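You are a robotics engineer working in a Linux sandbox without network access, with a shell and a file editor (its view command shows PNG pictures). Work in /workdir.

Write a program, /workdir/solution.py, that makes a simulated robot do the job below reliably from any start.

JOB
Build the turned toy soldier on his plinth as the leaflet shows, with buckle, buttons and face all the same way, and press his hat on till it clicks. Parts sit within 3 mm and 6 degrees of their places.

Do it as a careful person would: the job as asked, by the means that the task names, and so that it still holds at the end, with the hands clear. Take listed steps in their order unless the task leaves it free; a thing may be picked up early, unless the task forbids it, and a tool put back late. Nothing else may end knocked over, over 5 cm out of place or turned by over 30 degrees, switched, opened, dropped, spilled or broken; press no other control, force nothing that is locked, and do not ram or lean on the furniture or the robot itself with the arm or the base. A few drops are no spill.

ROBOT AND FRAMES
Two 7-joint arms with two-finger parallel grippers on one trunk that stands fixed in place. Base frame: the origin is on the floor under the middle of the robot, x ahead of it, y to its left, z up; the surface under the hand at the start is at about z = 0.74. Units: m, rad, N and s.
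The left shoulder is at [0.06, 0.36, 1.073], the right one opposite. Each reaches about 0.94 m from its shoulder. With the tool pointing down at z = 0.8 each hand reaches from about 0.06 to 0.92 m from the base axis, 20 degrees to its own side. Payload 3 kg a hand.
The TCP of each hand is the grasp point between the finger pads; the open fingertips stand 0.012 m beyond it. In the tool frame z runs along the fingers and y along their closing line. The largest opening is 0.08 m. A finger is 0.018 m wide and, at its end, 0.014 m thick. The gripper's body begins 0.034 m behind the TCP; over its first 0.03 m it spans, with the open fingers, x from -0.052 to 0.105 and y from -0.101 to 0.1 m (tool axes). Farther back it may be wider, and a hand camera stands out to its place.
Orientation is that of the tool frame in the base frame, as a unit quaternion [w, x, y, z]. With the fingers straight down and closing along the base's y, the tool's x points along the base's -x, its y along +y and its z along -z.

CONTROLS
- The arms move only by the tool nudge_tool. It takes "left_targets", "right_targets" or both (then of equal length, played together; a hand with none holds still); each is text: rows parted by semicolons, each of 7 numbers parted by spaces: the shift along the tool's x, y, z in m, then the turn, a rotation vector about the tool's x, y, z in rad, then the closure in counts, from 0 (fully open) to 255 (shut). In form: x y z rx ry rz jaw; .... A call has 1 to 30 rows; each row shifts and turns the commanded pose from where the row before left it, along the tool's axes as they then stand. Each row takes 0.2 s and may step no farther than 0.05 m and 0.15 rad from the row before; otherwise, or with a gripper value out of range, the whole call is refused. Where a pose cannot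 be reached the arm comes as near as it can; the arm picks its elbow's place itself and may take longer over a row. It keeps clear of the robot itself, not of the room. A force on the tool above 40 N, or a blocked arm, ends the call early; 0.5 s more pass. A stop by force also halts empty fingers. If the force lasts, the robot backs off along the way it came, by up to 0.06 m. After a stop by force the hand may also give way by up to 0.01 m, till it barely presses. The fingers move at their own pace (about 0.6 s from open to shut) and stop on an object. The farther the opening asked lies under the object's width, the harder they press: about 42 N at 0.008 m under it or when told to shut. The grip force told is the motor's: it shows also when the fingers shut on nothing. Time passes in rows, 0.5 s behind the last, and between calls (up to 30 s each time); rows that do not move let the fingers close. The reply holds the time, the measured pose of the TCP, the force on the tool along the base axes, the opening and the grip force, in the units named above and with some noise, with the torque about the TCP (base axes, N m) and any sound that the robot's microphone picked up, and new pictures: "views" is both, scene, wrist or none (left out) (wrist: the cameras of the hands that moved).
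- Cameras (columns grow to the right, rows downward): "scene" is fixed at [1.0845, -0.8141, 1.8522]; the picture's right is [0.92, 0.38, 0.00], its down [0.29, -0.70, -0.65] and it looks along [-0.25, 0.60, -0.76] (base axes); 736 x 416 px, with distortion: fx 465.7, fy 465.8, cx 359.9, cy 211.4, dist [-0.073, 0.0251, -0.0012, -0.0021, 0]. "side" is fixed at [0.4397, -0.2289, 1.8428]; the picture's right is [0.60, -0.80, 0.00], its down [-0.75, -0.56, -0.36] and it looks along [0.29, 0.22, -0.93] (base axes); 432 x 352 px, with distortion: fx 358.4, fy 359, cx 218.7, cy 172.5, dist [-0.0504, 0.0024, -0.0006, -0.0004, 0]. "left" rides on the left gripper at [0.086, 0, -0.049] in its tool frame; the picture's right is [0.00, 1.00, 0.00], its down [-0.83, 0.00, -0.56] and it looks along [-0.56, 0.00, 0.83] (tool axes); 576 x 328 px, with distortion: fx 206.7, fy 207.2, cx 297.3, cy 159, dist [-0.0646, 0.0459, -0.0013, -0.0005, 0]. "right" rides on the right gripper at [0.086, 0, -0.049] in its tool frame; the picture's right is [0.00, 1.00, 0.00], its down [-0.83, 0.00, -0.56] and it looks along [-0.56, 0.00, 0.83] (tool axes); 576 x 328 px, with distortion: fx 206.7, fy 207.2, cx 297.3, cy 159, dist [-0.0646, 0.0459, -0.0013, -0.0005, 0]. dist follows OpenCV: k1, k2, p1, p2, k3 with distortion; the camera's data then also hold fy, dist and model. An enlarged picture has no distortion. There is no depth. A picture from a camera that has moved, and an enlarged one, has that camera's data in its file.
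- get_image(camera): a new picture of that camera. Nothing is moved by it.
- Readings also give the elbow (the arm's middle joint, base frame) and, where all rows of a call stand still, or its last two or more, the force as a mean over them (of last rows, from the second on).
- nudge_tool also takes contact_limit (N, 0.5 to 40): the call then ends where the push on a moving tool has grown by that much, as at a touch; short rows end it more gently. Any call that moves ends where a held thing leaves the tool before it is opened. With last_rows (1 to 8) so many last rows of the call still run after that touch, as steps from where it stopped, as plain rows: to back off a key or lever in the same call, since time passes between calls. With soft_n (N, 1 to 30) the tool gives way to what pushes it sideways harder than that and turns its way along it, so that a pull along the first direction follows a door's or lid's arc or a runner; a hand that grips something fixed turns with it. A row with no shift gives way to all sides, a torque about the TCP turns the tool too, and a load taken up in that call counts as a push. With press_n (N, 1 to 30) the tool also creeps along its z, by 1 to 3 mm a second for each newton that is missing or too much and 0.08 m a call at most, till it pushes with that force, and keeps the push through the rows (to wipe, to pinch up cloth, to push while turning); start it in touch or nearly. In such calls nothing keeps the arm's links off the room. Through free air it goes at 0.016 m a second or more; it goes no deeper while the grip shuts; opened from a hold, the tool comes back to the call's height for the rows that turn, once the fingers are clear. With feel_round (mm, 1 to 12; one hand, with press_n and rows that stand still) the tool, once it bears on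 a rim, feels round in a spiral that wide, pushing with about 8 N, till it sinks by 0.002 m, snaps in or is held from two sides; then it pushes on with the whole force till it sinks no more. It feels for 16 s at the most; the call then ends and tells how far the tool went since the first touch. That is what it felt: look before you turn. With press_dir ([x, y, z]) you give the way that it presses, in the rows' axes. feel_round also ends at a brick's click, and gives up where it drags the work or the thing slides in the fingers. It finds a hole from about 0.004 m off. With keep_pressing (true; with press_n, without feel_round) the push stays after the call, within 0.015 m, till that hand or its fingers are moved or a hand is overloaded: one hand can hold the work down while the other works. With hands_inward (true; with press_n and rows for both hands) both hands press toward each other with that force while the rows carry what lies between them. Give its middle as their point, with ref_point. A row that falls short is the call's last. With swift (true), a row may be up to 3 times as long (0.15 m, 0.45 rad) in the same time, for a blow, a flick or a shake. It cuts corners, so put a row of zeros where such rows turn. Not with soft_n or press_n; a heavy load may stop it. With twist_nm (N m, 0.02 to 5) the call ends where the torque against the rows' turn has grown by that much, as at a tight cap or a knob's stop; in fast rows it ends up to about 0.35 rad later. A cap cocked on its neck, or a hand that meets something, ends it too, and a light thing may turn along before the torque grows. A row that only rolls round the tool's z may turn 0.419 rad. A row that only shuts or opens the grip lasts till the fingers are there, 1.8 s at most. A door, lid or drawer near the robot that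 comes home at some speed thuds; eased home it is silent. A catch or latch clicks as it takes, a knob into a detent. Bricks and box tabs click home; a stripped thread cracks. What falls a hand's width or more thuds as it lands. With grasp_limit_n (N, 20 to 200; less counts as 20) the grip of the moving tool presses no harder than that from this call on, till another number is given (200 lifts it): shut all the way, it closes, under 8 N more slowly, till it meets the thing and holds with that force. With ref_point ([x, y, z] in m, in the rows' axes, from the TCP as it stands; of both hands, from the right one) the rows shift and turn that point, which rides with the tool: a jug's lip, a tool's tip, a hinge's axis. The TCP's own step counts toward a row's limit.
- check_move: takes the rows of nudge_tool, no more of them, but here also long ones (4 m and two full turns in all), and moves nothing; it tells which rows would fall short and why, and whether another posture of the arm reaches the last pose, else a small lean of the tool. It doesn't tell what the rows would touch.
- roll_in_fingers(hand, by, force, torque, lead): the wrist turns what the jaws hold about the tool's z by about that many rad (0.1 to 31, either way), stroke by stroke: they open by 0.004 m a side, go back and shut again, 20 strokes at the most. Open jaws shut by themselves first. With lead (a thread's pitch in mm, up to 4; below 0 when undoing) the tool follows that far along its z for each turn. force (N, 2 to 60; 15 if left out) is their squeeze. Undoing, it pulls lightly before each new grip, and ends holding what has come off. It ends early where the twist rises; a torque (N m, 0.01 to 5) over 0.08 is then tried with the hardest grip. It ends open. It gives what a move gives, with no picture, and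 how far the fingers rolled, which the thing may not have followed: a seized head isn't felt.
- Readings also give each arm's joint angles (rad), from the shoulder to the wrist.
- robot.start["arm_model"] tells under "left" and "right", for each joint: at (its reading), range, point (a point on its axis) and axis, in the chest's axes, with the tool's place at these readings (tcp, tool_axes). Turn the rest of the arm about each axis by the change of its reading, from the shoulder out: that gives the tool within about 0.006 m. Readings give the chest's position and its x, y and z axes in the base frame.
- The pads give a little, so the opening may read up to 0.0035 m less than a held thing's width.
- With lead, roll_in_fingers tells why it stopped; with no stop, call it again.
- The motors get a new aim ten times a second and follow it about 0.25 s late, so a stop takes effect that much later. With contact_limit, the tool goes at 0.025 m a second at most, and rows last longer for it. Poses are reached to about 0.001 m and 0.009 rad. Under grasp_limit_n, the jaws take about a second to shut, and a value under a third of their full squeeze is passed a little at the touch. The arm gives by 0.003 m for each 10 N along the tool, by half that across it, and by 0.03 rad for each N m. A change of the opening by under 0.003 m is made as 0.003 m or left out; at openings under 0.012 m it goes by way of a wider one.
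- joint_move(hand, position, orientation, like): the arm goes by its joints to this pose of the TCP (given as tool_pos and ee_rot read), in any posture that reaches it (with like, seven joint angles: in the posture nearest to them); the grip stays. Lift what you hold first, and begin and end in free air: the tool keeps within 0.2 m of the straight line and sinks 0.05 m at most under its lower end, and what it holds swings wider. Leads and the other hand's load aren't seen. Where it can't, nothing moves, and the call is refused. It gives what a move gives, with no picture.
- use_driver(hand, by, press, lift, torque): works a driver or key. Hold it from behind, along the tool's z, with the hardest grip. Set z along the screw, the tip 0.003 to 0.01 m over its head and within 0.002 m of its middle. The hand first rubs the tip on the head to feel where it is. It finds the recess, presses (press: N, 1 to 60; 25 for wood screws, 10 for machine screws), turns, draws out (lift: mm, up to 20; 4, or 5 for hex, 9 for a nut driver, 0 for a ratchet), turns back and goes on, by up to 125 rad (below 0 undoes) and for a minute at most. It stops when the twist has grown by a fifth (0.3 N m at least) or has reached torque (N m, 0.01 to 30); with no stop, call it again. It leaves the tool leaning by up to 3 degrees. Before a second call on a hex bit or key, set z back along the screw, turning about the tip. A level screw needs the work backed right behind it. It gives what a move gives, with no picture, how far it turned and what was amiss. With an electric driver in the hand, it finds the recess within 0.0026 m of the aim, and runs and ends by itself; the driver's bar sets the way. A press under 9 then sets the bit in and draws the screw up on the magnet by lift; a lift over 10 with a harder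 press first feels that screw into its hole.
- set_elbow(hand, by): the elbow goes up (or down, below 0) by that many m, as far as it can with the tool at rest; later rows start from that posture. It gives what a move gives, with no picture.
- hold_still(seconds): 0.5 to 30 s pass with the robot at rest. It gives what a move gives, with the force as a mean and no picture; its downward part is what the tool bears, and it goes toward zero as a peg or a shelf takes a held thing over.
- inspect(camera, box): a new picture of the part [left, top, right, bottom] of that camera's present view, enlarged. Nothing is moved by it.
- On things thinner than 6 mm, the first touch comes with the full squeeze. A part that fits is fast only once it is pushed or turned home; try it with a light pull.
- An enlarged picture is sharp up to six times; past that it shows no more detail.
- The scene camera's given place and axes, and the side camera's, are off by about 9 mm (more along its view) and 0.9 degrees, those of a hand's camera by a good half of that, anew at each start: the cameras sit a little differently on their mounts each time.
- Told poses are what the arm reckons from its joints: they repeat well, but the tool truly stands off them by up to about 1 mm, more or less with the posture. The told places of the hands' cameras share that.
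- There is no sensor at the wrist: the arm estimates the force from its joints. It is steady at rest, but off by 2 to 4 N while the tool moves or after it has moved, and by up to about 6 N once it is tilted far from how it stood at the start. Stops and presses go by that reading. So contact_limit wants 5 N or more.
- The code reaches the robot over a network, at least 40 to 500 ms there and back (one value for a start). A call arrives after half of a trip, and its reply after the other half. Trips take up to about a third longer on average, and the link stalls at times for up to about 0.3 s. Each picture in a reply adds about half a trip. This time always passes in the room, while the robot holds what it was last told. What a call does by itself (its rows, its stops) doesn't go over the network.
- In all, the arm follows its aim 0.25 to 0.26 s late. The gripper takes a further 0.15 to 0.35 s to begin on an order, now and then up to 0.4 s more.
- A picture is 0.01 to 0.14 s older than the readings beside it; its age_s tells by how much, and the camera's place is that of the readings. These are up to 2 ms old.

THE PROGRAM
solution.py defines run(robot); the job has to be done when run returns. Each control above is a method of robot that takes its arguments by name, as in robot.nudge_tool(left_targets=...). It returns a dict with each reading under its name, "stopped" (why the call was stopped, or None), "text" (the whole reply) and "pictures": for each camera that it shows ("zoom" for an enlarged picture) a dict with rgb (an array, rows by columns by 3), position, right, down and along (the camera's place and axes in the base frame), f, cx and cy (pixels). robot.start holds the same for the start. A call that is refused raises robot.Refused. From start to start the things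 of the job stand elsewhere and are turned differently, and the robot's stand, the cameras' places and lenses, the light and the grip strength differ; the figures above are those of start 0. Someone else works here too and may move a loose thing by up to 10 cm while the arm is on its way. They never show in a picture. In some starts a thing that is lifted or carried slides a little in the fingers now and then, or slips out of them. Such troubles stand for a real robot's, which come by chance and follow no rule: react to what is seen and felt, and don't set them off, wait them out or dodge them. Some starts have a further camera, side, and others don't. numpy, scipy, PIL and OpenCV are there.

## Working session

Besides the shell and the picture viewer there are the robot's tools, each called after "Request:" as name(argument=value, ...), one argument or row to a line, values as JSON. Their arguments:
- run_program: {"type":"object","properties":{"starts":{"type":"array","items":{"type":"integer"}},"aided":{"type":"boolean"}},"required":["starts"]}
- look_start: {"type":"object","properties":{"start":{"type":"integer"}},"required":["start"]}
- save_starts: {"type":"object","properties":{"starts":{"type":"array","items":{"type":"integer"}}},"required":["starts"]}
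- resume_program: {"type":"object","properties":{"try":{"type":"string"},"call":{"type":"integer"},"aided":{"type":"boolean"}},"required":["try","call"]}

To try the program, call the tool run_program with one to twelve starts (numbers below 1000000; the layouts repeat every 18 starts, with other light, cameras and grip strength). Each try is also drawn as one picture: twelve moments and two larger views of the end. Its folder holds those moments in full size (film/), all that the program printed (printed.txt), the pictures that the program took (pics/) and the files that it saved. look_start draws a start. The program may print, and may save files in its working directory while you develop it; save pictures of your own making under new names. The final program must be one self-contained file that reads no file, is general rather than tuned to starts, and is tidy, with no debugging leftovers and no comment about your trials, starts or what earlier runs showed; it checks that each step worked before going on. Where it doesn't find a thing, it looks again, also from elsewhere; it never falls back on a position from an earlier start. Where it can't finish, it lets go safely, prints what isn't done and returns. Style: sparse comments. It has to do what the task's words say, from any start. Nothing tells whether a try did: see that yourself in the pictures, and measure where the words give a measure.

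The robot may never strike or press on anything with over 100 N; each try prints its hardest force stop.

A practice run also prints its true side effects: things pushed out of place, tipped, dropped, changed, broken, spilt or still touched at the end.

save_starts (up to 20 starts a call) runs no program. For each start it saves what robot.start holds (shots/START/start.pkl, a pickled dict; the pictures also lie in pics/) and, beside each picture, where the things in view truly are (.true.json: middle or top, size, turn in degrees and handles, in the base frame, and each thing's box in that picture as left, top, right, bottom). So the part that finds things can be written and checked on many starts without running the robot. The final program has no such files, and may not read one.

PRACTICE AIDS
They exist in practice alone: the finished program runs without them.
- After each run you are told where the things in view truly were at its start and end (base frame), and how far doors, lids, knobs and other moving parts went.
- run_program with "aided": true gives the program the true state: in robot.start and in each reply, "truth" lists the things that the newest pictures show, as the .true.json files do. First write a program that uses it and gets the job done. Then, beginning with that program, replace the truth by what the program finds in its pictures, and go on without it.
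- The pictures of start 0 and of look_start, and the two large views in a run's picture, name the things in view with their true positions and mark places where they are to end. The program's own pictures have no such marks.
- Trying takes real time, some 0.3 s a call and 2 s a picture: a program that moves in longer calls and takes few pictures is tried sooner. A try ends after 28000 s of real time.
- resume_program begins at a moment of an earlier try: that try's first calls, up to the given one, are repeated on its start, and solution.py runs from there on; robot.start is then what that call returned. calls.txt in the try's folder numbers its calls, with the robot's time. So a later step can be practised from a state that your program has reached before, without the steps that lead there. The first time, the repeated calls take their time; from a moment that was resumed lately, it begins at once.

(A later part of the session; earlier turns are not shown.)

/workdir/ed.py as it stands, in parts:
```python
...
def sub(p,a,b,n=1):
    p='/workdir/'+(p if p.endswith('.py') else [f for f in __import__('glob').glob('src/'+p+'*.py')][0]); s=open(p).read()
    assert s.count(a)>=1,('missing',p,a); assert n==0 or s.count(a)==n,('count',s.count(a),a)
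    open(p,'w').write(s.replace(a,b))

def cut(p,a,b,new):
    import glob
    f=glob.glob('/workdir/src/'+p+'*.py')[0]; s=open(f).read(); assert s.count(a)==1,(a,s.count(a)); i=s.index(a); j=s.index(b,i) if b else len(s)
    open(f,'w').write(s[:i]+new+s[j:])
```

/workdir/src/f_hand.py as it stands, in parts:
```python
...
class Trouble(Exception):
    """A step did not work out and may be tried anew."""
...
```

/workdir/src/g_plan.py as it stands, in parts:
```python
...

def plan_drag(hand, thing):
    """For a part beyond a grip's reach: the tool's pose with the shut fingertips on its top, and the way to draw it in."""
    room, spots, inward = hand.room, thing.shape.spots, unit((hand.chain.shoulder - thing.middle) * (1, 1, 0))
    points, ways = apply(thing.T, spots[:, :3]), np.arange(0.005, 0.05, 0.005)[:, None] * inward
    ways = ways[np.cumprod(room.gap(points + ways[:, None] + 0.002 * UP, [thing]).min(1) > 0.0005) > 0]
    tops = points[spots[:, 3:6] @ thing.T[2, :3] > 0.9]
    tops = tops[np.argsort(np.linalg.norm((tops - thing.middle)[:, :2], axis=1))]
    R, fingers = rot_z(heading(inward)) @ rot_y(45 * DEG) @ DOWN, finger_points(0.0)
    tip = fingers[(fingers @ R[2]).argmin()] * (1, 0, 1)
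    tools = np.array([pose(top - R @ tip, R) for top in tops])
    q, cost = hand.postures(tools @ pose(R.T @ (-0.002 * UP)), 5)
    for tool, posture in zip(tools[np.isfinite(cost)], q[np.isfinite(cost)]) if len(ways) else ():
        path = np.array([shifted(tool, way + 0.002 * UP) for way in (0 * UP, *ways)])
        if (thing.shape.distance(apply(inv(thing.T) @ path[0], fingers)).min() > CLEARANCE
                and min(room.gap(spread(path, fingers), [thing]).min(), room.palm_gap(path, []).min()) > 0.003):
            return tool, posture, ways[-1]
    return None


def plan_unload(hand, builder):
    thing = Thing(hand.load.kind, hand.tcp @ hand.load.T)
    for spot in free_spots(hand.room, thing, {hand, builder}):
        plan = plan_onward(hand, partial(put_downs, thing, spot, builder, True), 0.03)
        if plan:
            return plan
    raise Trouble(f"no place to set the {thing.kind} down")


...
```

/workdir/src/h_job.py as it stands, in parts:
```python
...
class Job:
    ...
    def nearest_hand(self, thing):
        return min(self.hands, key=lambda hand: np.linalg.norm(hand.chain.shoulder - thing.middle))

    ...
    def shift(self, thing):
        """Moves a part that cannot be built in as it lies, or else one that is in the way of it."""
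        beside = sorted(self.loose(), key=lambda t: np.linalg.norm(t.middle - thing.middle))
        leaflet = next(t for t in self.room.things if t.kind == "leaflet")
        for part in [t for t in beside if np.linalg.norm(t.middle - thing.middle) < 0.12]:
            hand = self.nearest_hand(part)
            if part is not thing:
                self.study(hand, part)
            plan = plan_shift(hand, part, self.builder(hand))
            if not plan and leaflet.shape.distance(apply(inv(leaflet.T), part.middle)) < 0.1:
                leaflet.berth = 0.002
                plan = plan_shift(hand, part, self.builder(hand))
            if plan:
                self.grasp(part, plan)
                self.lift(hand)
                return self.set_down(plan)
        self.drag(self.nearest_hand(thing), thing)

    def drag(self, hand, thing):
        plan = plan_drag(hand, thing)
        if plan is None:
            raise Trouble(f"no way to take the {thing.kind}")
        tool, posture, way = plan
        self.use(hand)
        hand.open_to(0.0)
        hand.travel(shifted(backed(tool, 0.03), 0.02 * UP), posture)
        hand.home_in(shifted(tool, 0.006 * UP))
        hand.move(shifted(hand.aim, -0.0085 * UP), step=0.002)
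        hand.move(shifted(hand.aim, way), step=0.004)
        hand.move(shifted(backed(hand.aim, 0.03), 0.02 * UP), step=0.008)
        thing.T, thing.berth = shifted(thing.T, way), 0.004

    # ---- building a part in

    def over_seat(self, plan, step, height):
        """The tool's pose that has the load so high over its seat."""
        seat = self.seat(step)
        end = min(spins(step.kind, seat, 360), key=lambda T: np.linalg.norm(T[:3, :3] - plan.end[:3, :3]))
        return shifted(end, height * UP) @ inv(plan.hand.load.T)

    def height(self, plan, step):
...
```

```bash
cd /workdir; cat src/f_hand.py; cat src/b_const.py
```

```text
# ---------------------------------------------------------------- one arm, its hand and its camera

class Trouble(Exception):
    """A step did not work out and may be tried anew."""


def shortest_way(postures, tolls, clear):
    """The shortest chain of clear ways from the first posture to the second, or None."""
    length, checked = np.abs(postures[:, None] - postures).max(-1) + tolls + tolls[:, None], set()
    for _ in range(400):
        cost, onward = dijkstra(length, indices=1, return_predecessors=True)
        if np.isinf(cost[0]):
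            break
        way = [0]
        while way[-1] != 1:
            way.append(onward[way[-1]])
        for a, b in sorted(set(zip(way, way[1:])) - checked):
            if not clear(postures[a], postures[b]):
                length[a, b] = length[b, a] = np.inf
                break
            checked.add((a, b))
        else:
            return postures[way[1:]]
    return None


class Hand:
    def __init__(self, robot, name, room):
        self.robot, self.name, self.room = robot, name, room
        start = robot.start
        self.chain = Chain(start["arm_model"][name], pose(start["chest position"], np.array(start["chest axes"]).T))
        self.side = 1 if name == "left" else -1
        self.lens = start["pictures"][name]
        self.mount, self.wood, self.offset = MOUNT, None, np.zeros(3)
        self.jaw, self.opening, self.load, self.held, self.snapped = 0, WIDEST, None, 0.0, False
        self.partner, self.refused = np.zeros((0, 4)), []
        self.rng = np.random.default_rng(0)
        self.note(start)
        self.aim = self.tcp

    def note(self, reply):
        w, x, y, z = reply[self.name + "_ee_rot"]
        self.told = pose(reply[self.name + "_tool_pos"], Rotation.from_quat([x, y, z, w]).as_matrix())
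        self.q = np.array(reply[self.name + "_joint angles"])
        self.width = reply[self.name + "_width"]
        self.force = np.array(reply[self.name + "_wrist_force"])
        self.settled, self.parked = False, False
        self.snapped |= bool(re.search(r"heard:.*(snap|click)", reply["text"]))
        if self.load and "left the tool" in (reply["stopped"] or ""):
            self.load = None
            raise Trouble("the part has slipped out of the fingers")
        return reply["stopped"]

    @property
    def tcp(self):
        """The tool's pose as the camera's readings have it."""
        return shifted(self.told, self.offset)

    # ---- straight moves

    def glide(self, *goals, step=0.02, **options):
        """Moves straight through the goals; returns why it was stopped, if it was."""
        rows, at = [], self.aim
        for goal in goals:
            turn = rotvec(at[:3, :3].T @ goal[:3, :3])
            shift = goal[:3, 3] - at[:3, 3]
            n = max(1, int(np.ceil(max(np.linalg.norm(shift) / step, np.linalg.norm(turn) / 0.08))))
            for _ in range(n):
                rows.append(np.r_[at[:3, :3].T @ shift / n, turn / n])
                at = at @ pose(rows[-1][:3], rot(rows[-1][3:]))
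        for k in range(0, len(rows), 30):
            text = "; ".join(" ".join(f"{v:.6f}" for v in row) + f" {self.jaw}" for row in rows[k:k + 30])
            stopped = self.note(self.robot.nudge_tool(**{self.name + "_targets": text}, **options))
            if stopped:
                self.aim = self.tcp
                return stopped
        self.aim = at
        return None

    def move(self, *goals, **options):
        stopped = self.glide(*goals, **options)
        if stopped:
            raise Trouble(stopped)

    def home_in(self, goal, point=np.zeros(3)):
        """Moves on till the point of the tool truly stands where the goal has it."""
        self.move(goal, step=0.008)
        for _ in range(3):
            miss = apply(goal, point) - apply(self.tcp, point)
            if np.linalg.norm(miss) < 0.6 * MM or np.linalg.norm(miss) > 0.005:
                break
            self.move(shifted(self.aim, 0.7 * miss))

    def open_to(self, width, **options):
        before, self.jaw = self.jaw, int(np.clip(round(255 * (1 - width / WIDEST)), 0, 255))
        if self.jaw != before:
            self.glide(self.aim, **options)

    def back_off(self):
        self.move(backed(self.aim, 0.012), step=0.003)
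        self.move(backed(self.aim, 0.038), step=0.01)

    def withdraw(self):
        """Backs out of a tight place after a mishap, and finds out whether the load is still there."""
        self.settled = False
        self.settle()
        self.aim = self.tcp
        if self.width < 0.6 * self.held:
            self.load = None
        if not self.load and self.width < self.opening:
            self.open_to(self.opening)
        for _ in range(3):
            if not self.free(self.q[None])[0]:
                self.glide(shifted(self.aim, 0.03 * UP) if self.load else backed(self.aim, 0.025), step=0.004)

    def settle(self):
        if not self.settled:
            self.note(self.robot.hold_still(seconds=0.5))
            self.settled = True

    # ---- moves by the joints

    def postures(self, targets, tries=10, travel=0.15):
        """The best clear posture for each target, and its cost (infinite if there is none)."""
        chain, n = self.chain, len(targets)
        seeds = np.tile(self.q, (n, tries, 1))
        seeds[:, 1:] = self.rng.uniform((-0.9, 0, -1.2, 1.0, -2.6, 0, -3.4), (0.9, 1, 1.2, 2.2, 2.6, 1.3, 1.8),
                                        (n, tries - 1, 7))
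        seeds[:, 1:4, :6] = (0.3, 0.6, 0.0, 1.6, 0.0, 0.8)
        seeds[:, 1:4, 6] = (0.5, -1.3, -3.0)
        q, reached = chain.solve(np.repeat(targets, tries, 0), seeds.reshape(-1, 7))
        cost = np.full(len(q), np.inf)
        if reached.any():
            cost[reached] = self.posture_cost(q[reached]) + travel * np.abs(q[reached] - self.q).max(1)
        q, cost = q.reshape(n, tries, 7), cost.reshape(n, tries)
        best = cost.argmin(1)
        return q[np.arange(n), best], cost[np.arange(n), best]

    def arm_gap(self, q):
        """How far the arm's links stay from the room, the parked arm and refused postures; and the tool's poses."""
        balls, T = arm_balls(self.chain, q)
        gap = (self.room.gap(balls[:, :-3, :3], far=0.15) - balls[:, :-3, 3]).min(1)
        apart = np.linalg.norm(balls[:, :, None, :3] - self.partner[:, :3], axis=-1) - balls[:, :, None, 3] - self.partner[:, 3]
        for posture in self.refused:
            gap = np.minimum(gap, 0.04 * np.abs(q - posture).max(1))
        return np.minimum(gap, apart.min((1, 2), initial=1.0)), T

    def posture_cost(self, q):
        gap = self.arm_gap(q)[0]
        room = np.minimum(q - self.chain.low, self.chain.high - q)
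        cost = (np.maximum(0.35 - room, 0) ** 2).sum(1) * 12 + 3 * np.maximum(0.95 - q[:, 3], 0) ** 2
        cost += 0.25 * q[:, 2] ** 2 + 0.05 * q[:, 4] ** 2 + 20 * np.maximum(0.05 - gap, 0)
        return np.where(gap > 0.008, cost, np.inf)

    def body(self, dense=True):
        points = [PALM_POINTS[dense], finger_points(self.width, dense)]
        if self.load:
            points.append(apply(self.load.T, self.load.shape.spots[::5 if dense else 30, :3]))
        return np.concatenate(points)

    def way_clear(self, a, b, wary=False):
        """Whether the way between two postures is clear, or at least no tighter than near its ends.

        A wary way also keeps the load well over the table."""
        travelled = np.linspace(0, np.abs(b - a).max(), int(np.abs(b - a).max() / 0.04) + 2)
        arm, T = self.arm_gap(np.linspace(a, b, len(travelled)))
        inside = within(self.room.top, T[:, :3, 3]) if wary else np.zeros(1)
        if inside.min() < min(inside[0], inside[-1], 0.1) - 0.015:
            return False
        for dense in (False, True):
            gap = np.minimum(arm + 0.01, self.room.gap(spread(T, self.body(dense))).min(1))
            wanted = np.minimum(gap[0] + 0.05 * travelled, gap[-1] + 0.05 * travelled[::-1]) - 0.002
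            if (gap < np.minimum(wanted, 0.022) - (0 if dense else 0.02)).any():
                return False
        return True

    def waypoints(self, ends):
        """Free postures above both ends of a way and between them, and some scattered about those."""
        frames, raised = self.chain.forward(ends)[0], []
        for rise, back, T in itertools.product((0.04, 0.08, 0.14, 0.2, 0.28), (0.0, 0.5, 1.0), frames):
            raised.append(shifted(T, rise * (UP + back * unit((self.chain.shoulder - T[:3, 3]) * [1, 1, 0]))))
        q, reached = self.chain.solve(np.array(raised), np.tile(ends, (15, 1)))
        between = np.tile(np.linspace(*ends, 6)[1:-1], (4, 1))
        frames = self.chain.forward(between)[0]
        line = np.linspace(*self.chain.forward(ends)[0][:, :3, 3], 6)[1:-1]
        frames[:, :3, 3] = np.concatenate([line + rise * UP for rise in (0.03, 0.08, 0.14, 0.22)])
        between, found = self.chain.solve(frames, between)
        scattered = np.linspace(*ends, 60)[self.rng.permutation(60)] + self.rng.normal((0, -0.3, 0, 0, 0, 0, 0), 0.25, (60, 7))
        q = np.r_[q[reached], between[found], np.clip(scattered, self.chain.low + 0.15, self.chain.high - 0.15)]
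        return q[self.free(q, 0.008) & (q[:, 3] > ELBOW_STRAIGHTEST)][:55]

    def route(self, goal):
        """Postures to pass through on a clear way to the goal posture."""
        if self.way_clear(self.q, goal, bool(self.load)):
            return [goal]
        ends = np.array([self.q, goal])
        for wary in (True, False, False)[not self.load:]:
            stops = np.r_[ends, self.waypoints(ends)]
            places = self.chain.forward(stops)[0][:, :3, 3]
            rise, inside = np.maximum(places[:, 2] - places[:2, 2].max(), 0), within(self.room.top, places) if wary else np.zeros(len(stops))
            good = (rise < 0.32) & (inside > min(*inside[:2], 0.1) - 0.015)
            way = shortest_way(stops[good], 0.15 + 4 * rise[good], partial(self.way_clear, wary=wary))
            if way is not None:
                return way
        raise Trouble(f"no clear way for the {self.name} arm")

    def free(self, q, spare=0.0):
        arm, T = self.arm_gap(q)
        return (arm > 0.01) & (self.room.gap(spread(T, self.body())).min(1) > 0.012 + spare)

    def swing_to(self, goal, frame=None):
        """Goes by the joints, in halves where the way is long, bowed or refused; tells whether it got there."""
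        frames = self.chain.forward(np.linspace(self.q, goal, 9))[0]
        way, span = frames[:, :3, 3], np.abs(goal - self.q).max()
        bow = np.linalg.norm(way - np.linspace(way[0], way[-1], 9), axis=1).max()
        if span < 1.6 and bow < 0.1 and way[:, 2].min() > way[::8, 2].min() - 0.03:
            aim = frames[-1] if frame is None else frame
            x, y, z, w = Rotation.from_matrix(aim[:3, :3]).as_quat().tolist()
            try:
                stopped = self.note(self.robot.joint_move(hand=self.name, position=(aim[:3, 3] - self.offset).tolist(),
                                                          orientation=[w, x, y, z], like=goal.tolist()))
            except self.robot.Refused:
                if span < 0.5:
                    self.refused.append(goal)
                    return False
            else:
                self.aim = self.tcp if stopped else aim
                if stopped:
                    raise Trouble(stopped)
                return frame is not None or np.abs(goal - self.q).max() < 0.2
        return self.swing_to((self.q + goal) / 2) and self.swing_to(goal, frame)

    def travel(self, target, near=None):
        for _ in range(5):
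            q, reached = (None, [False]) if near is None else self.chain.solve(target[None], near[None], margin=0.02)
            if not reached[0] or any(np.abs(q - posture).max() < 0.1 for posture in self.refused):
                q, cost = self.postures(target[None], 24)
                if np.isinf(cost[0]):
                    break
            *stops, goal = self.route(q[0])
            if all(self.swing_to(stop) for stop in stops) and self.swing_to(goal, target):
                return
        raise Trouble(f"out of the {self.name} arm's reach")

    def park(self):
        if not self.parked:
            self.travel(pose((0.37, 0.34 * self.side, 1.07), DOWN))
            self.parked = True

    # ---- pictures

    def pixel(self, point):
        """Where a point lies in the camera's whole picture, and how far off it is."""
        x, y, z = apply(inv(self.tcp @ self.mount), point)
        r2 = min((x * x + y * y) / z ** 2, 1.5)
        gain = (1 + self.lens["dist"][0] * r2 + self.lens["dist"][1] * r2 ** 2) * self.lens["f"] / z
        return np.array([self.lens["cx"] + gain * x, self.lens["cy"] + gain * y]), z

    def snap(self, point, radius, skip=()):
        """An enlarged picture of the ball of that radius round the point."""
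        self.settle()
        centre, depth = self.pixel(point)
        size = np.array(self.lens["rgb"].shape[1::-1]) - 1
        half = size / 2 / np.clip(size[1] / 2 / (self.lens["f"] * radius / max(depth, 0.02)), 1, 6)
        centre = np.clip(centre, half, size - half)
        return self.picture([*(centre - half), *(centre + half)], skip)

    def picture(self, window=None, skip=()):
        self.settle()
        window = window or [0, 0, *(np.array(self.lens["rgb"].shape[1::-1]) - 1)]
        shot = self.robot.inspect(camera=self.name, box=[int(round(v)) for v in window])["pictures"]["zoom"]
        tool = pose(shot["position"], squared(np.c_[shot["right"], shot["down"], shot["along"]])) @ inv(MOUNT)
        self.aim = shifted(self.aim, tool[:3, 3] - self.tcp[:3, 3])
        self.offset = tool[:3, 3] - self.told[:3, 3]
        blockers = [(fingers_shape(round(self.width / MM)), tool)] + self.room.blockers(skip)
        if self.load and self.load not in skip:
            blockers.append((self.load.shape, tool @ self.load.T))
        return View(shot["rgb"], shot["f"], (shot["cx"], shot["cy"]), tool @ self.mount, blockers, self.wood, tool)

    def viewpoint(self, point, distance, yaw, lean):
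        """The tool's pose for a look at the point along a line that leans from the vertical."""
        R = rot_z(yaw) @ rot_y(CAMERA_PITCH - lean) @ DOWN
        sight = rot_z(yaw) @ [np.sin(lean), 0, -np.cos(lean)]
        return pose(point - distance * sight - R @ self.mount[:3, 3], R)

    def look_at(self, thing, earlier, leans=(12, 35, 52), front=False, skip=()):
        """Goes where the thing, or its front, shows well and from a new side, and takes a picture of it."""
        point, size = thing.middle, thing.shape.size
        tools = np.array([self.viewpoint(point, distance + size, yaw * DEG, lean * DEG) for distance in (0.135, 0.19)
                          for lean in leans for yaw in range(0, 360, 30)])
        eyes = (tools @ self.mount)[:, :3, 3]
        q, cost = self.postures(tools, 5)
        cost += 8 * np.linalg.norm(eyes - point, axis=1) + 2 * abs(unit(eyes - point)[:, 2] - 0.78)
        cost += 3 * (1 + unit(eyes - point) @ thing.T[:3, 1]) * front
        if earlier:
            apart = np.arccos(np.clip(unit(eyes - point) @ unit(np.array([v.camera[:3, 3] for v in earlier]) - point).T, -1, 1))
            cost += 3 * np.maximum(1.1 - apart.min(1), 0)
        probes = apply(thing.T, thing.shape.corners[::len(thing.shape.corners) // 20])
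        for k in np.argsort(cost)[:20]:
            covered = [hidden(probes, eyes[k], shape, T, 0.0) for shape, T in self.room.blockers([thing])]
            cost[k] += 4 * np.any(covered, axis=0).mean() - 100 if self.free(q[k][None])[0] else np.inf
        if cost.min() > 0:
            raise Trouble(f"no place to look at the {thing.kind} from")
        self.travel(tools[cost.argmin()], q[cost.argmin()])
        return self.snap(point, size + 0.012, [thing, *skip])
# ---------------------------------------------------------------- the toy and its surroundings

# A part's frame has its origin in the middle of its underside; the soldier faces along -y.
SIDES = (1, -1)
BRAIDS = ((24.9, 7.9), (25.75, 17.5), (26.3, 27.3))
SHAPES = {
    "plinth": Shape([turned(BROWN, (54.8, 0), (54.9, 8.3), (52.6, 10.2), (50.5, 15.3), (45.7, 21.3))]
                    + [peg(13.5 * s, 0, 4, 21.3, 93.8) for s in SIDES]),
    "boot": Shape([turned(BLACK, (11.3, 0), (12.1, 0.6), (12.1, 6.1), (10.4, 10.4), (11, 21.7, GOLD), (12.2, 22),
                          (12.2, 25.5), (11.5, 26.1, BLACK), (11.49, 26.11))], hole(0, 0, 26.1, 5.4)),
    "leg": Shape([turned(WHITE, (9.75, 0), (10.42, 0.6), (11.25, 10.2), (11.42, 17), (11.25, 23.8), (10.42, 33.4),
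                         (9.75, 34))],
                 hole(0, 0, 34, 5.4)),
    "skirt": Shape([turned(GOLD, (27.9, 0), (27.95, 2.6, RED), (28, 7.8), (24.05, 17.7))]
                   + [peg(0, 12 * s, 3, 17.7, 38.7) for s in SIDES], hole(13.5, 0, 17.7, 4.4) + hole(-13.5, 0, 17.7, 4.4)),
    "belt": Shape([turned(BLACK, (23.5, 0), (24.35, 0.7), (24.45, 8.2), (23.65, 9)), box((-7, -25.7, 0.7), (7, -23.4, 8.3), GOLD)],
                  hole(0, 12, 9, 3.4) + hole(0, -12, 9, 3.4)),
    "chest": Shape([turned(RED, (23.4, 0), (24.5, 7.9), (25.7, 20), (26.1, 31.7), (25.6, 37.3), (22.7, 41.6))]
                   + [peg(12 * s, 0, 3, 41.6, 50.2) for s in SIDES]
                   + [turned(GOLD, (2.95, r - 1.5), (2.95, r + 0.2), (2, r + 1.6), (1, r + 2.1), at=(0, 0, z), sides=16,
                             turn=rot_z(22 * s * DEG) @ rot_x(np.pi / 2)) for s in SIDES for r, z in BRAIDS]
                   + [turned(WHITE, (1.4, -8), (1.4, 8), at=(0, 0.85 - r, z), sides=16, turn=rot_y(np.pi / 2))
                      for r, z in BRAIDS]),
    "yoke": Shape([turned(BLUE, (13.9, 0), (14, 9), core=(34.7, 0)), peg(0, 0, 4, 9, 23, 1.2)],
                  [mark for s in SIDES for mark in hole(12 * s, 0, 9, 3.35) + hole(36.5 * s, 0, 9, 6.8)]),
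    "arm": Shape([turned(WHITE, (6.35, 10.3), (6.35, 15.9, RED), (6.35, 59.7), sides=32),
                  turned(GOLD, (10.45, 59.7), (10.45, 68.1), (7.2, 72.2), sides=32), ball((0, 0, 5.8), 5.85, SKIN)]),
    "head": Shape([turned(GOLD, (16.9, 0), (17, 3.4, SKIN), (19, 6.9), (19.6, 18), (18.85, 33.4)), peg(0, 0, 4, 33.4, 49.4, 1.2),
                   turned(SKIN, (2.8, 18.5), (2.3, 22.3), (1.2, 23.6), at=(0, 0, 20.5), sides=16, turn=rot_x(np.pi / 2))],
                  [mark for s in SIDES for mark in (daub(6.4 * s, -18.5, 24.3, 2.7, WHITE), daub(6.4 * s, -18.6, 24.3, 1.6, BLACK),
                                                    daub(11 * s, -16.4, 18, 3, RED))]),
    "brim": Shape([turned(BLACK, (25.15, 0), (25.9, 0.8), (25.9, 3.9), (24.9, 4.9))], hole(0, 0, 4.9, 5.4)),
    "hat": Shape([turned(GOLD, (19.1, 0), (19.1, 5.6), (18.7, 5.95, BLUE), (21.2, 32.6), (20.4, 33.4))], hole(0, 0, 33.4, 4.2)),
    "plume": Shape([turned(WHITE, (5.5, 14.5), (7.85, 20.6), (7.9, 28), (5.9, 34.3), (3.2, 37.2), (1.8, 38.5), sides=24),
                    turned(GOLD, (5.8, 11.4), (5.8, 14.5), sides=24), turned(DOWEL, (2.1, 0), (3, 0.6), (3, 11.4), sides=16)]),
    "body board": Shape([box((-129.7, -124.7, 0), (129.7, 124.7, 8.5), WOOD), box((-126, -121, 8.5), (126, 121, 9), MAT)]),
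    "head board": Shape([box((-139.7, -134.7, 0), (139.7, 134.7, 8.5), WOOD), box((-136, -131, 8.5), (136, 131, 9), MAT),
                         box((79, -10, 9), (111, 110, 37), DOWEL), box((81, -89, 9), (109, -61, 21), DOWEL),
                         turned(DOWEL, (14.2, 9), (14.2, 16), at=(-75, -85, 0), sides=24)]),
    "leaflet": Shape([turned(WHITE, (0.01, -3), (0.01, 0), at=(84, 0, 124), core=(150, 212), sides=4, turn=rot_y(-56 * DEG))]),
}


@dataclass
class Kind:
    paint: int
    fold: int  # in how many turns about its axis it looks the same; 0 for all
    bands: list  # from and to which height the fingers may take it, and its width there; the first is for building
    steady: float = 0  # the tilt from which it surely falls back upright; all tilts are in degrees
    tilts: tuple = (0,)  # as it is laid out
    fallen: tuple = ()


KINDS = {
    "plinth": Kind(BROWN, 2, []),
    "boot": Kind(BLACK, 0, [(19, 25.5, 24.4)], 30, (0, 90), (180,)),
    "leg": Kind(WHITE, 0, [(10, 24, 22.8)], 20, (0, 90)),
    "skirt": Kind(RED, 2, [(0.3, 7.8, 56)], 50, fallen=(114, 135)),
    "belt": Kind(BLACK, 1, [(0.7, 8.2, 48.9)], 60, fallen=(90,)),
    "chest": Kind(RED, 1, [(22, 37, 52.2)], 30, fallen=(86, 156)),
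    "yoke": Kind(BLUE, 2, [(12.5, 21.8, 8)], 50, fallen=(90, 129)),
    "arm": Kind(RED, 0, [(59.7, 68.1, 20.9), (38, 50, 12.7), (26, 38, 12.7), (14, 26, 12.7), (4, 8, 11.7)],
                0, (85,), (180,)),
    "head": Kind(SKIN, 1, [(11, 28, 39.2)], 30, fallen=(89, 135)),
    "brim": Kind(BLACK, 0, [(0.8, 3.9, 51.8)], 60),
    "hat": Kind(BLUE, 0, [(26, 32.6, 42.4)], 30, fallen=(87, 180)),
    "plume": Kind(WHITE, 0, [(20.6, 28, 15.8)], 0, (0, 85)),
}
LOOKALIKES = (("plinth",), ("skirt", "chest"), ("yoke", "hat"), ("brim", "belt"), ("head",), ("arm",), ("boot",),
              ("leg", "plume"))


@dataclass
class Step:
    """A part, the part whose pegs or hole guide it, its seat on that part, and the way in to the seat (mm)."""
    kind: str
    guide: str
    seat: tuple
    depth: float


STEPS = ([Step("boot", "plinth", (13.5 * s, 0, 21.3), 72.5) for s in SIDES]
         + [Step("leg", "plinth", (13.5 * s, 0, 47.4), 46.4) for s in SIDES]
         + [Step("skirt", "plinth", (0, 0, 81.4), 12.4), Step("belt", "skirt", (0, 0, 17.7), 21),
            Step("chest", "skirt", (0, 0, 27.1), 11.6), Step("yoke", "chest", (0, 0, 41.8), 8.4)]
         + [Step("arm", "yoke", (36.5 * s, 0, -50.7), 59.7) for s in SIDES]
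         + [Step("head", "yoke", (0, 0, 9.6), 13.4), Step("brim", "head", (0, 0, 33.7), 15.7),
            Step("hat", "head", (0, 0, 39.3), 10.1), Step("plume", "hat", (0, 0, 22), 11.4)])

TABLE = 0.74
TABLE_FRONT = 0.5
WIDEST = 0.08
CLEARANCE = 0.0012
ELBOW_STRAIGHTEST = 0.45
DOWN = np.diag([-1.0, 1.0, -1.0])
CAMERA_PITCH = 0.598
MOUNT = pose((0.0859, 0, -0.049), rot_y(-CAMERA_PITCH) @ rot_z(np.pi / 2))
SQUEEZE = 35
MOST_TRIES = 10
ANY_TILT = range(0, 181, 20)
TURNS_IN_HAND = np.array([(0, 0, 0)] + [s * np.array(turn) for s in SIDES for turn in (
    (0, 6, 0), (0, 13, 0), (0, 22, 0), (5, 0, 0), (12, 0, 0), (0, 0, 5), (0, 0, 12))]) * DEG
AIMS = np.array([(0, 0), (0, 0), (1.2, 0), (-1.2, 0), (0, 1.2), (0, -1.2)]) * MM
STATIONS = ((0.58, 1.13, 27, 0.0), (0.66, 1.16, 17, 0.05), (0.52, 1.14, 34, -0.04))
RACK = Shape(SHAPES["head board"].solids[2:4])
FLAT = ("body board", "head board")

# The straight edges of a finger that its camera sees, from the pad's face, in mm.
FINGER_EDGES = np.array([(8.63, 14.42, 7, 8.77, 14.44, -4.5), (8.72, 9.52, 7.5, 8.92, 9.45, -4.5),
                         (7.77, 13, 10.32, 7.28, 1, 10.44), (-8.43, 7, -6.08, -6.97, 1.3, -6.67),
                         (7.5, 8.08, -6.21, -7, 8.09, -6.23), (9.06, 16.08, -6.96, 10.42, 24.22, -21.09),
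                         (10.4, 25.39, -23.44, 10.46, 25.38, -29.94)]) * MM

# For each paint, beside the table's wood: coolness, pinkness and log brightness, then their spreads.
PAINTS = np.array([(0, 0, 0, 0.04, 0.025, 0.4), (0.51, 0.03, -0.3, 0.04, 0.025, 0.35), (-0.65, 1.05, -0.5, 0.3, 0.25, 0.5),
                   (1.15, 0.28, -0.55, 0.3, 0.1, 0.5), (-0.55, -0.5, -0.15, 0.3, 0.22, 0.5), (0.42, 0.09, 0.35, 0.08, 0.035, 0.4),
                   (0.5, 0.14, -0.8, 0.06, 0.04, 0.55), (0.08, 0.1, 0.2, 0.09, 0.035, 0.45), (-0.04, 0, -0.2, 0.12, 0.06, 0.5),
                   (-0.02, 0.15, -0.6, 0.13, 0.04, 0.35)], np.float32)
```

```bash
cd /workdir; cat > /tmp/e.py <<'EOF'
from ed import *
cut('g', 'def plan_drag(hand, thing):', 'def plan_unload(hand, builder):', '')
cut('h', '        self.drag(self.nearest_hand(thing), thing)\n', '    # ---- building a part in', '        raise Trouble(f"no way to take the {thing.kind}")\n\n')
sub('b', 'MOST_TRIES = 10', 'MOST_TRIES = 14')
EOF
cat ed.py; python3 - < /tmp/e.py; grep -n "no way to take" -B6 -A6 src/h_job.py | head -40; grep -n "def plan_unload" -B6 src/g_plan.py; cat pt.py; cat pt2.py; cat t17.py
```

```text
import sys
def sub(p,a,b,n=1):
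    p='/workdir/'+(p if p.endswith('.py') else [f for f in __import__('glob').glob('src/'+p+'*.py')][0]); s=open(p).read()
    assert s.count(a)>=1,('missing',p,a); assert n==0 or s.count(a)==n,('count',s.count(a),a)
    open(p,'w').write(s.replace(a,b))

def cut(p,a,b,new):
    import glob
    f=glob.glob('/workdir/src/'+p+'*.py')[0]; s=open(f).read(); assert s.count(a)==1,(a,s.count(a)); i=s.index(a); j=s.index(b,i) if b else len(s)
    open(f,'w').write(s[:i]+new+s[j:])
302-                leaflet.berth = 0.002
303-                plan = plan_shift(hand, part, self.builder(hand))
304-            if plan:
305-                self.grasp(part, plan)
306-                self.lift(hand)
307-                return self.set_down(plan)
308:        raise Trouble(f"no way to take the {thing.kind}")
309-
310-    # ---- building a part in
311-
312-    def over_seat(self, plan, step, height):
313-        """The tool's pose that has the load so high over its seat."""
314-        seat = self.seat(step)
--
443-        return wrap(heading(head.T[:3, 0]) - heading(belt.T[:3, 0] + chest.T[:3, 0]))
444-
445-    def turn_hat(self, hand, angle):
446-        hat = self.built("hat")
447-        plan = plan_move(hand, hat, side_grips("hat"), partial(seatings, STEPS[-2], hat.T), 0.01)
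448-        if plan is None:
449:            raise Trouble("no way to take the hat")
450-        self.grasp(hat, plan)
451-        self.room.things.append(hat)
452-        hand.load = None
453-        hand.move(turned_about(hand.aim, hat.middle, rot_z(angle)))
454-        hand.open_to(hand.opening)
455-        hand.back_off()
257-        plan = plan_move(hand, thing, grips, partial(put_downs, thing, spot, builder, False), 0.03, held, opening)
258-        if plan:
259-            return plan
260-    return None
261-
262-
263:def plan_unload(hand, builder):
from dev import *
class R0: pass
LAY={s%18:s for s in SURV}
def world(lay):
    rb=R0(); rb.start=pickle.load(open(f'shots/{lay}/start.pkl','rb'))
    room=Room(); tr=truth(lay)
    F=pickle.load(open(f'v/F{LAY[lay]}.pkl','rb'))
    room.wall=WALL[lay]-.01; room.top=np.array([(.53,room.wall),(.53,room.wall-1.33),(1.04,room.wall-1.33),(1.04,room.wall)])
    for k,T,sc in F:
        th=Thing(k,T,sc,berth=.012 if k=='leaflet' else 0 if k in FLAT else .001)
        if k in KINDS:
            t=min([t for t in tr if t['kind']==k],key=lambda t:np.linalg.norm(th.middle-t['centre']))
            if t['tilt']==0: th.T=truepose(t)
            else:
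                R=T[:3,:3]
                if t['tilt']<45:
                    b=min([b for b in F if b[0] in FLAT],key=lambda b:np.linalg.norm(b[1][:3,3]-T[:3,3]))
                    l=apply(inv(b[1]),t['centre']); d=np.zeros(3); i=abs(l[:2]).argmax(); d[i]=np.sign(l[i]); d=b[1][:3,:3]@d
                    R=rot(np.cross(UP,d)*t['tilt']*DEG)@rot_z(t['yaw']*DEG)
                else:
                    a=R[:,2].copy(); a[2]=0; a=unit(a)*np.sin(t['tilt']*DEG)+UP*np.cos(t['tilt']*DEG); R=swing(R[:,2],a)@R
                th.T=pose(np.array(t['centre'])-R@[0,0,t['size'][2]/2],R)
        room.things.append(th)
    return rb,room
WALL={19%18:.64,0:.69,4:.74,10:.54,24%18:.59,25%18:.64,26%18:.69,2:.64,3:.64,5:.64,11:.59,12:.74,13:.64,14:.64}
if __name__=='__main__':
  for lay in map(int,sys.argv[1:]):
    rb,room=world(lay); H={h:Hand(rb,h,room) for h in('left','right')}
    pl=[t for t in room.things if t.kind=='plinth'][0]; pl.built=True; pl.berth=0
    if pl.T[0,1]<0: pl.T=pl.T@pose(R=rot_z(np.pi))
    out=[]; t0=time.time()
    for st in STEPS:
        if os.environ.get('K',st.kind)!=st.kind:
            th=[t for t in room.things if t.kind==st.kind and not t.built][0]; th.T=[t for t in room.things if t.kind==st.guide][0].T@pose(np.array(st.seat)*MM); th.built=True; th.berth=0; continue
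        g=[t for t in room.things if t.kind==st.guide][0]; seat=g.T@pose(np.array(st.seat)*MM)
        th=[t for t in room.things if t.kind==st.kind and not t.built][0]
        h=H['left' if th.middle[1]>0 else 'right']
        dz=room.gap(apply(th.T,th.shape.edges[:,:3]),[t for t in room.things if t.kind not in FLAT]).min()
        if abs(dz)<.003: th.T=shifted(th.T,-dz*UP)
        far=lambda h:np.linalg.norm((pl.T[:3,3]-h.chain.shoulder)[:2])
        b=h if far(h)<.78 else min(H.values(),key=far)
        p=plan_step(h,th,st,seat) or (plan_step(b,th,st,seat) if b is not h else None)
        for n in range(2):
            if p is None or p.cost>3:
                t1=time.time(); p2=plan_shift(h,th,b)
                if p2: out.append(f'[shift {p2.cost:.1f} w{p2.grips.width*1e3:.0f} o{p2.opening*1e3:.0f} {time.time()-t1:.0f}s]'); th.T=shifted(p2.end,-(.001 if p2.end[2,2]>.7 else .003)*UP); p=plan_step(b,th,st,seat)
                else: break
        if p is None: out.append(f'{st.kind} NONE at {th.middle} ax {th.T[:3,2]}')
        else:
            pit=np.arctan2(p.grip[0,2],-p.grip[2,2]) if not KINDS[st.kind].fold else angle_between(p.grip[:3,2],-UP)
            p.cost>1.3 and out.append(f'{st.kind} {p.cost:.1f}/{pit/DEG:.0f}°/{(p.end[2,3]-seat[2,3])*1e3:.0f}')
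        th.T=seat; th.built=True; th.berth=0
    print(lay,f'{time.time()-t0:.0f}s',' | '.join(out),flush=True)
from lv import *
class R0: pass
def world(run,lay):
    d=load(run); rb=R0(); rb.start=pickle.load(open(f'shots/{lay}/start.pkl','rb'))
    room=Room(); room.wall=float([l for l in open(f'runs/{run}/log.txt') if ' wall ' in l][0].split()[2])
    room.top=np.array([(.53,room.wall),(.53,room.wall-1.33),(1.04,room.wall-1.33),(1.04,room.wall)]); room.brink=room.wall-1.43
    room.things=[Thing(k,T,built=b,berth=be) for k,T,b,be in d['things']]
    return room,{h:Hand(rb,h,room) for h in('left','right')}
if __name__=='__main__':
    room,H=world('019_start15',15); h=H['right']
    th=[t for t in room.things if t.kind=='arm' and not t.built][0]; T0=th.T; print(th.middle,th.T[:3,2])
    for dx in (0,.01,-.01):
      for a in (0,45,90,135,180,225):
        th.T=shifted(turned_about(T0,th.middle if dx==0 and a==0 else apply(T0,th.shape.middle),rot_z(a*DEG)),(dx,0,0))
        t=time.time(); p=plan_shift(h,th,h); print(dx,a,th.T[:3,2].round(2),p and (round(p.cost,2),p.grips.width,p.opening,(th.T@p.take)[:3,2].round(2)),f'{time.time()-t:.0f}s',flush=True)
from pt2 import *
room,H=world('026_start78',6); h=H['left']
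th=[t for t in room.things if t.kind=='yoke'][0]; T0=th.T
for dx in (0,.005,.01,.02):
    th.T=shifted(T0,(dx,0,0)); t=time.time()
    p=plan_shift(h,th,h); d=plan_drag(h,th)
    print(dx,th.middle*1e3,p and p.cost,d and (d[0][:3,3]*1e3,d[1],d[2]*1e3),f'{time.time()-t:.0f}s')
room.things.remove(th)
for k in ('chest','skirt','belt','head','boot','arm'):
  for x in (.95,.96,.97,.98,.99):
    t=Thing(k,resting(SHAPES[k],rot_z(.5)@rot_x(85*DEG*(k=='arm')),np.array([x,.346,0])),berth=.001); room.things.append(t)
    p=plan_shift(h,t,h); d=None if p else plan_drag(h,t); room.things.remove(t)
    print(k,x,'grip' if p else 'drag' if d else '-',end=' | ',flush=True)
  print()
```

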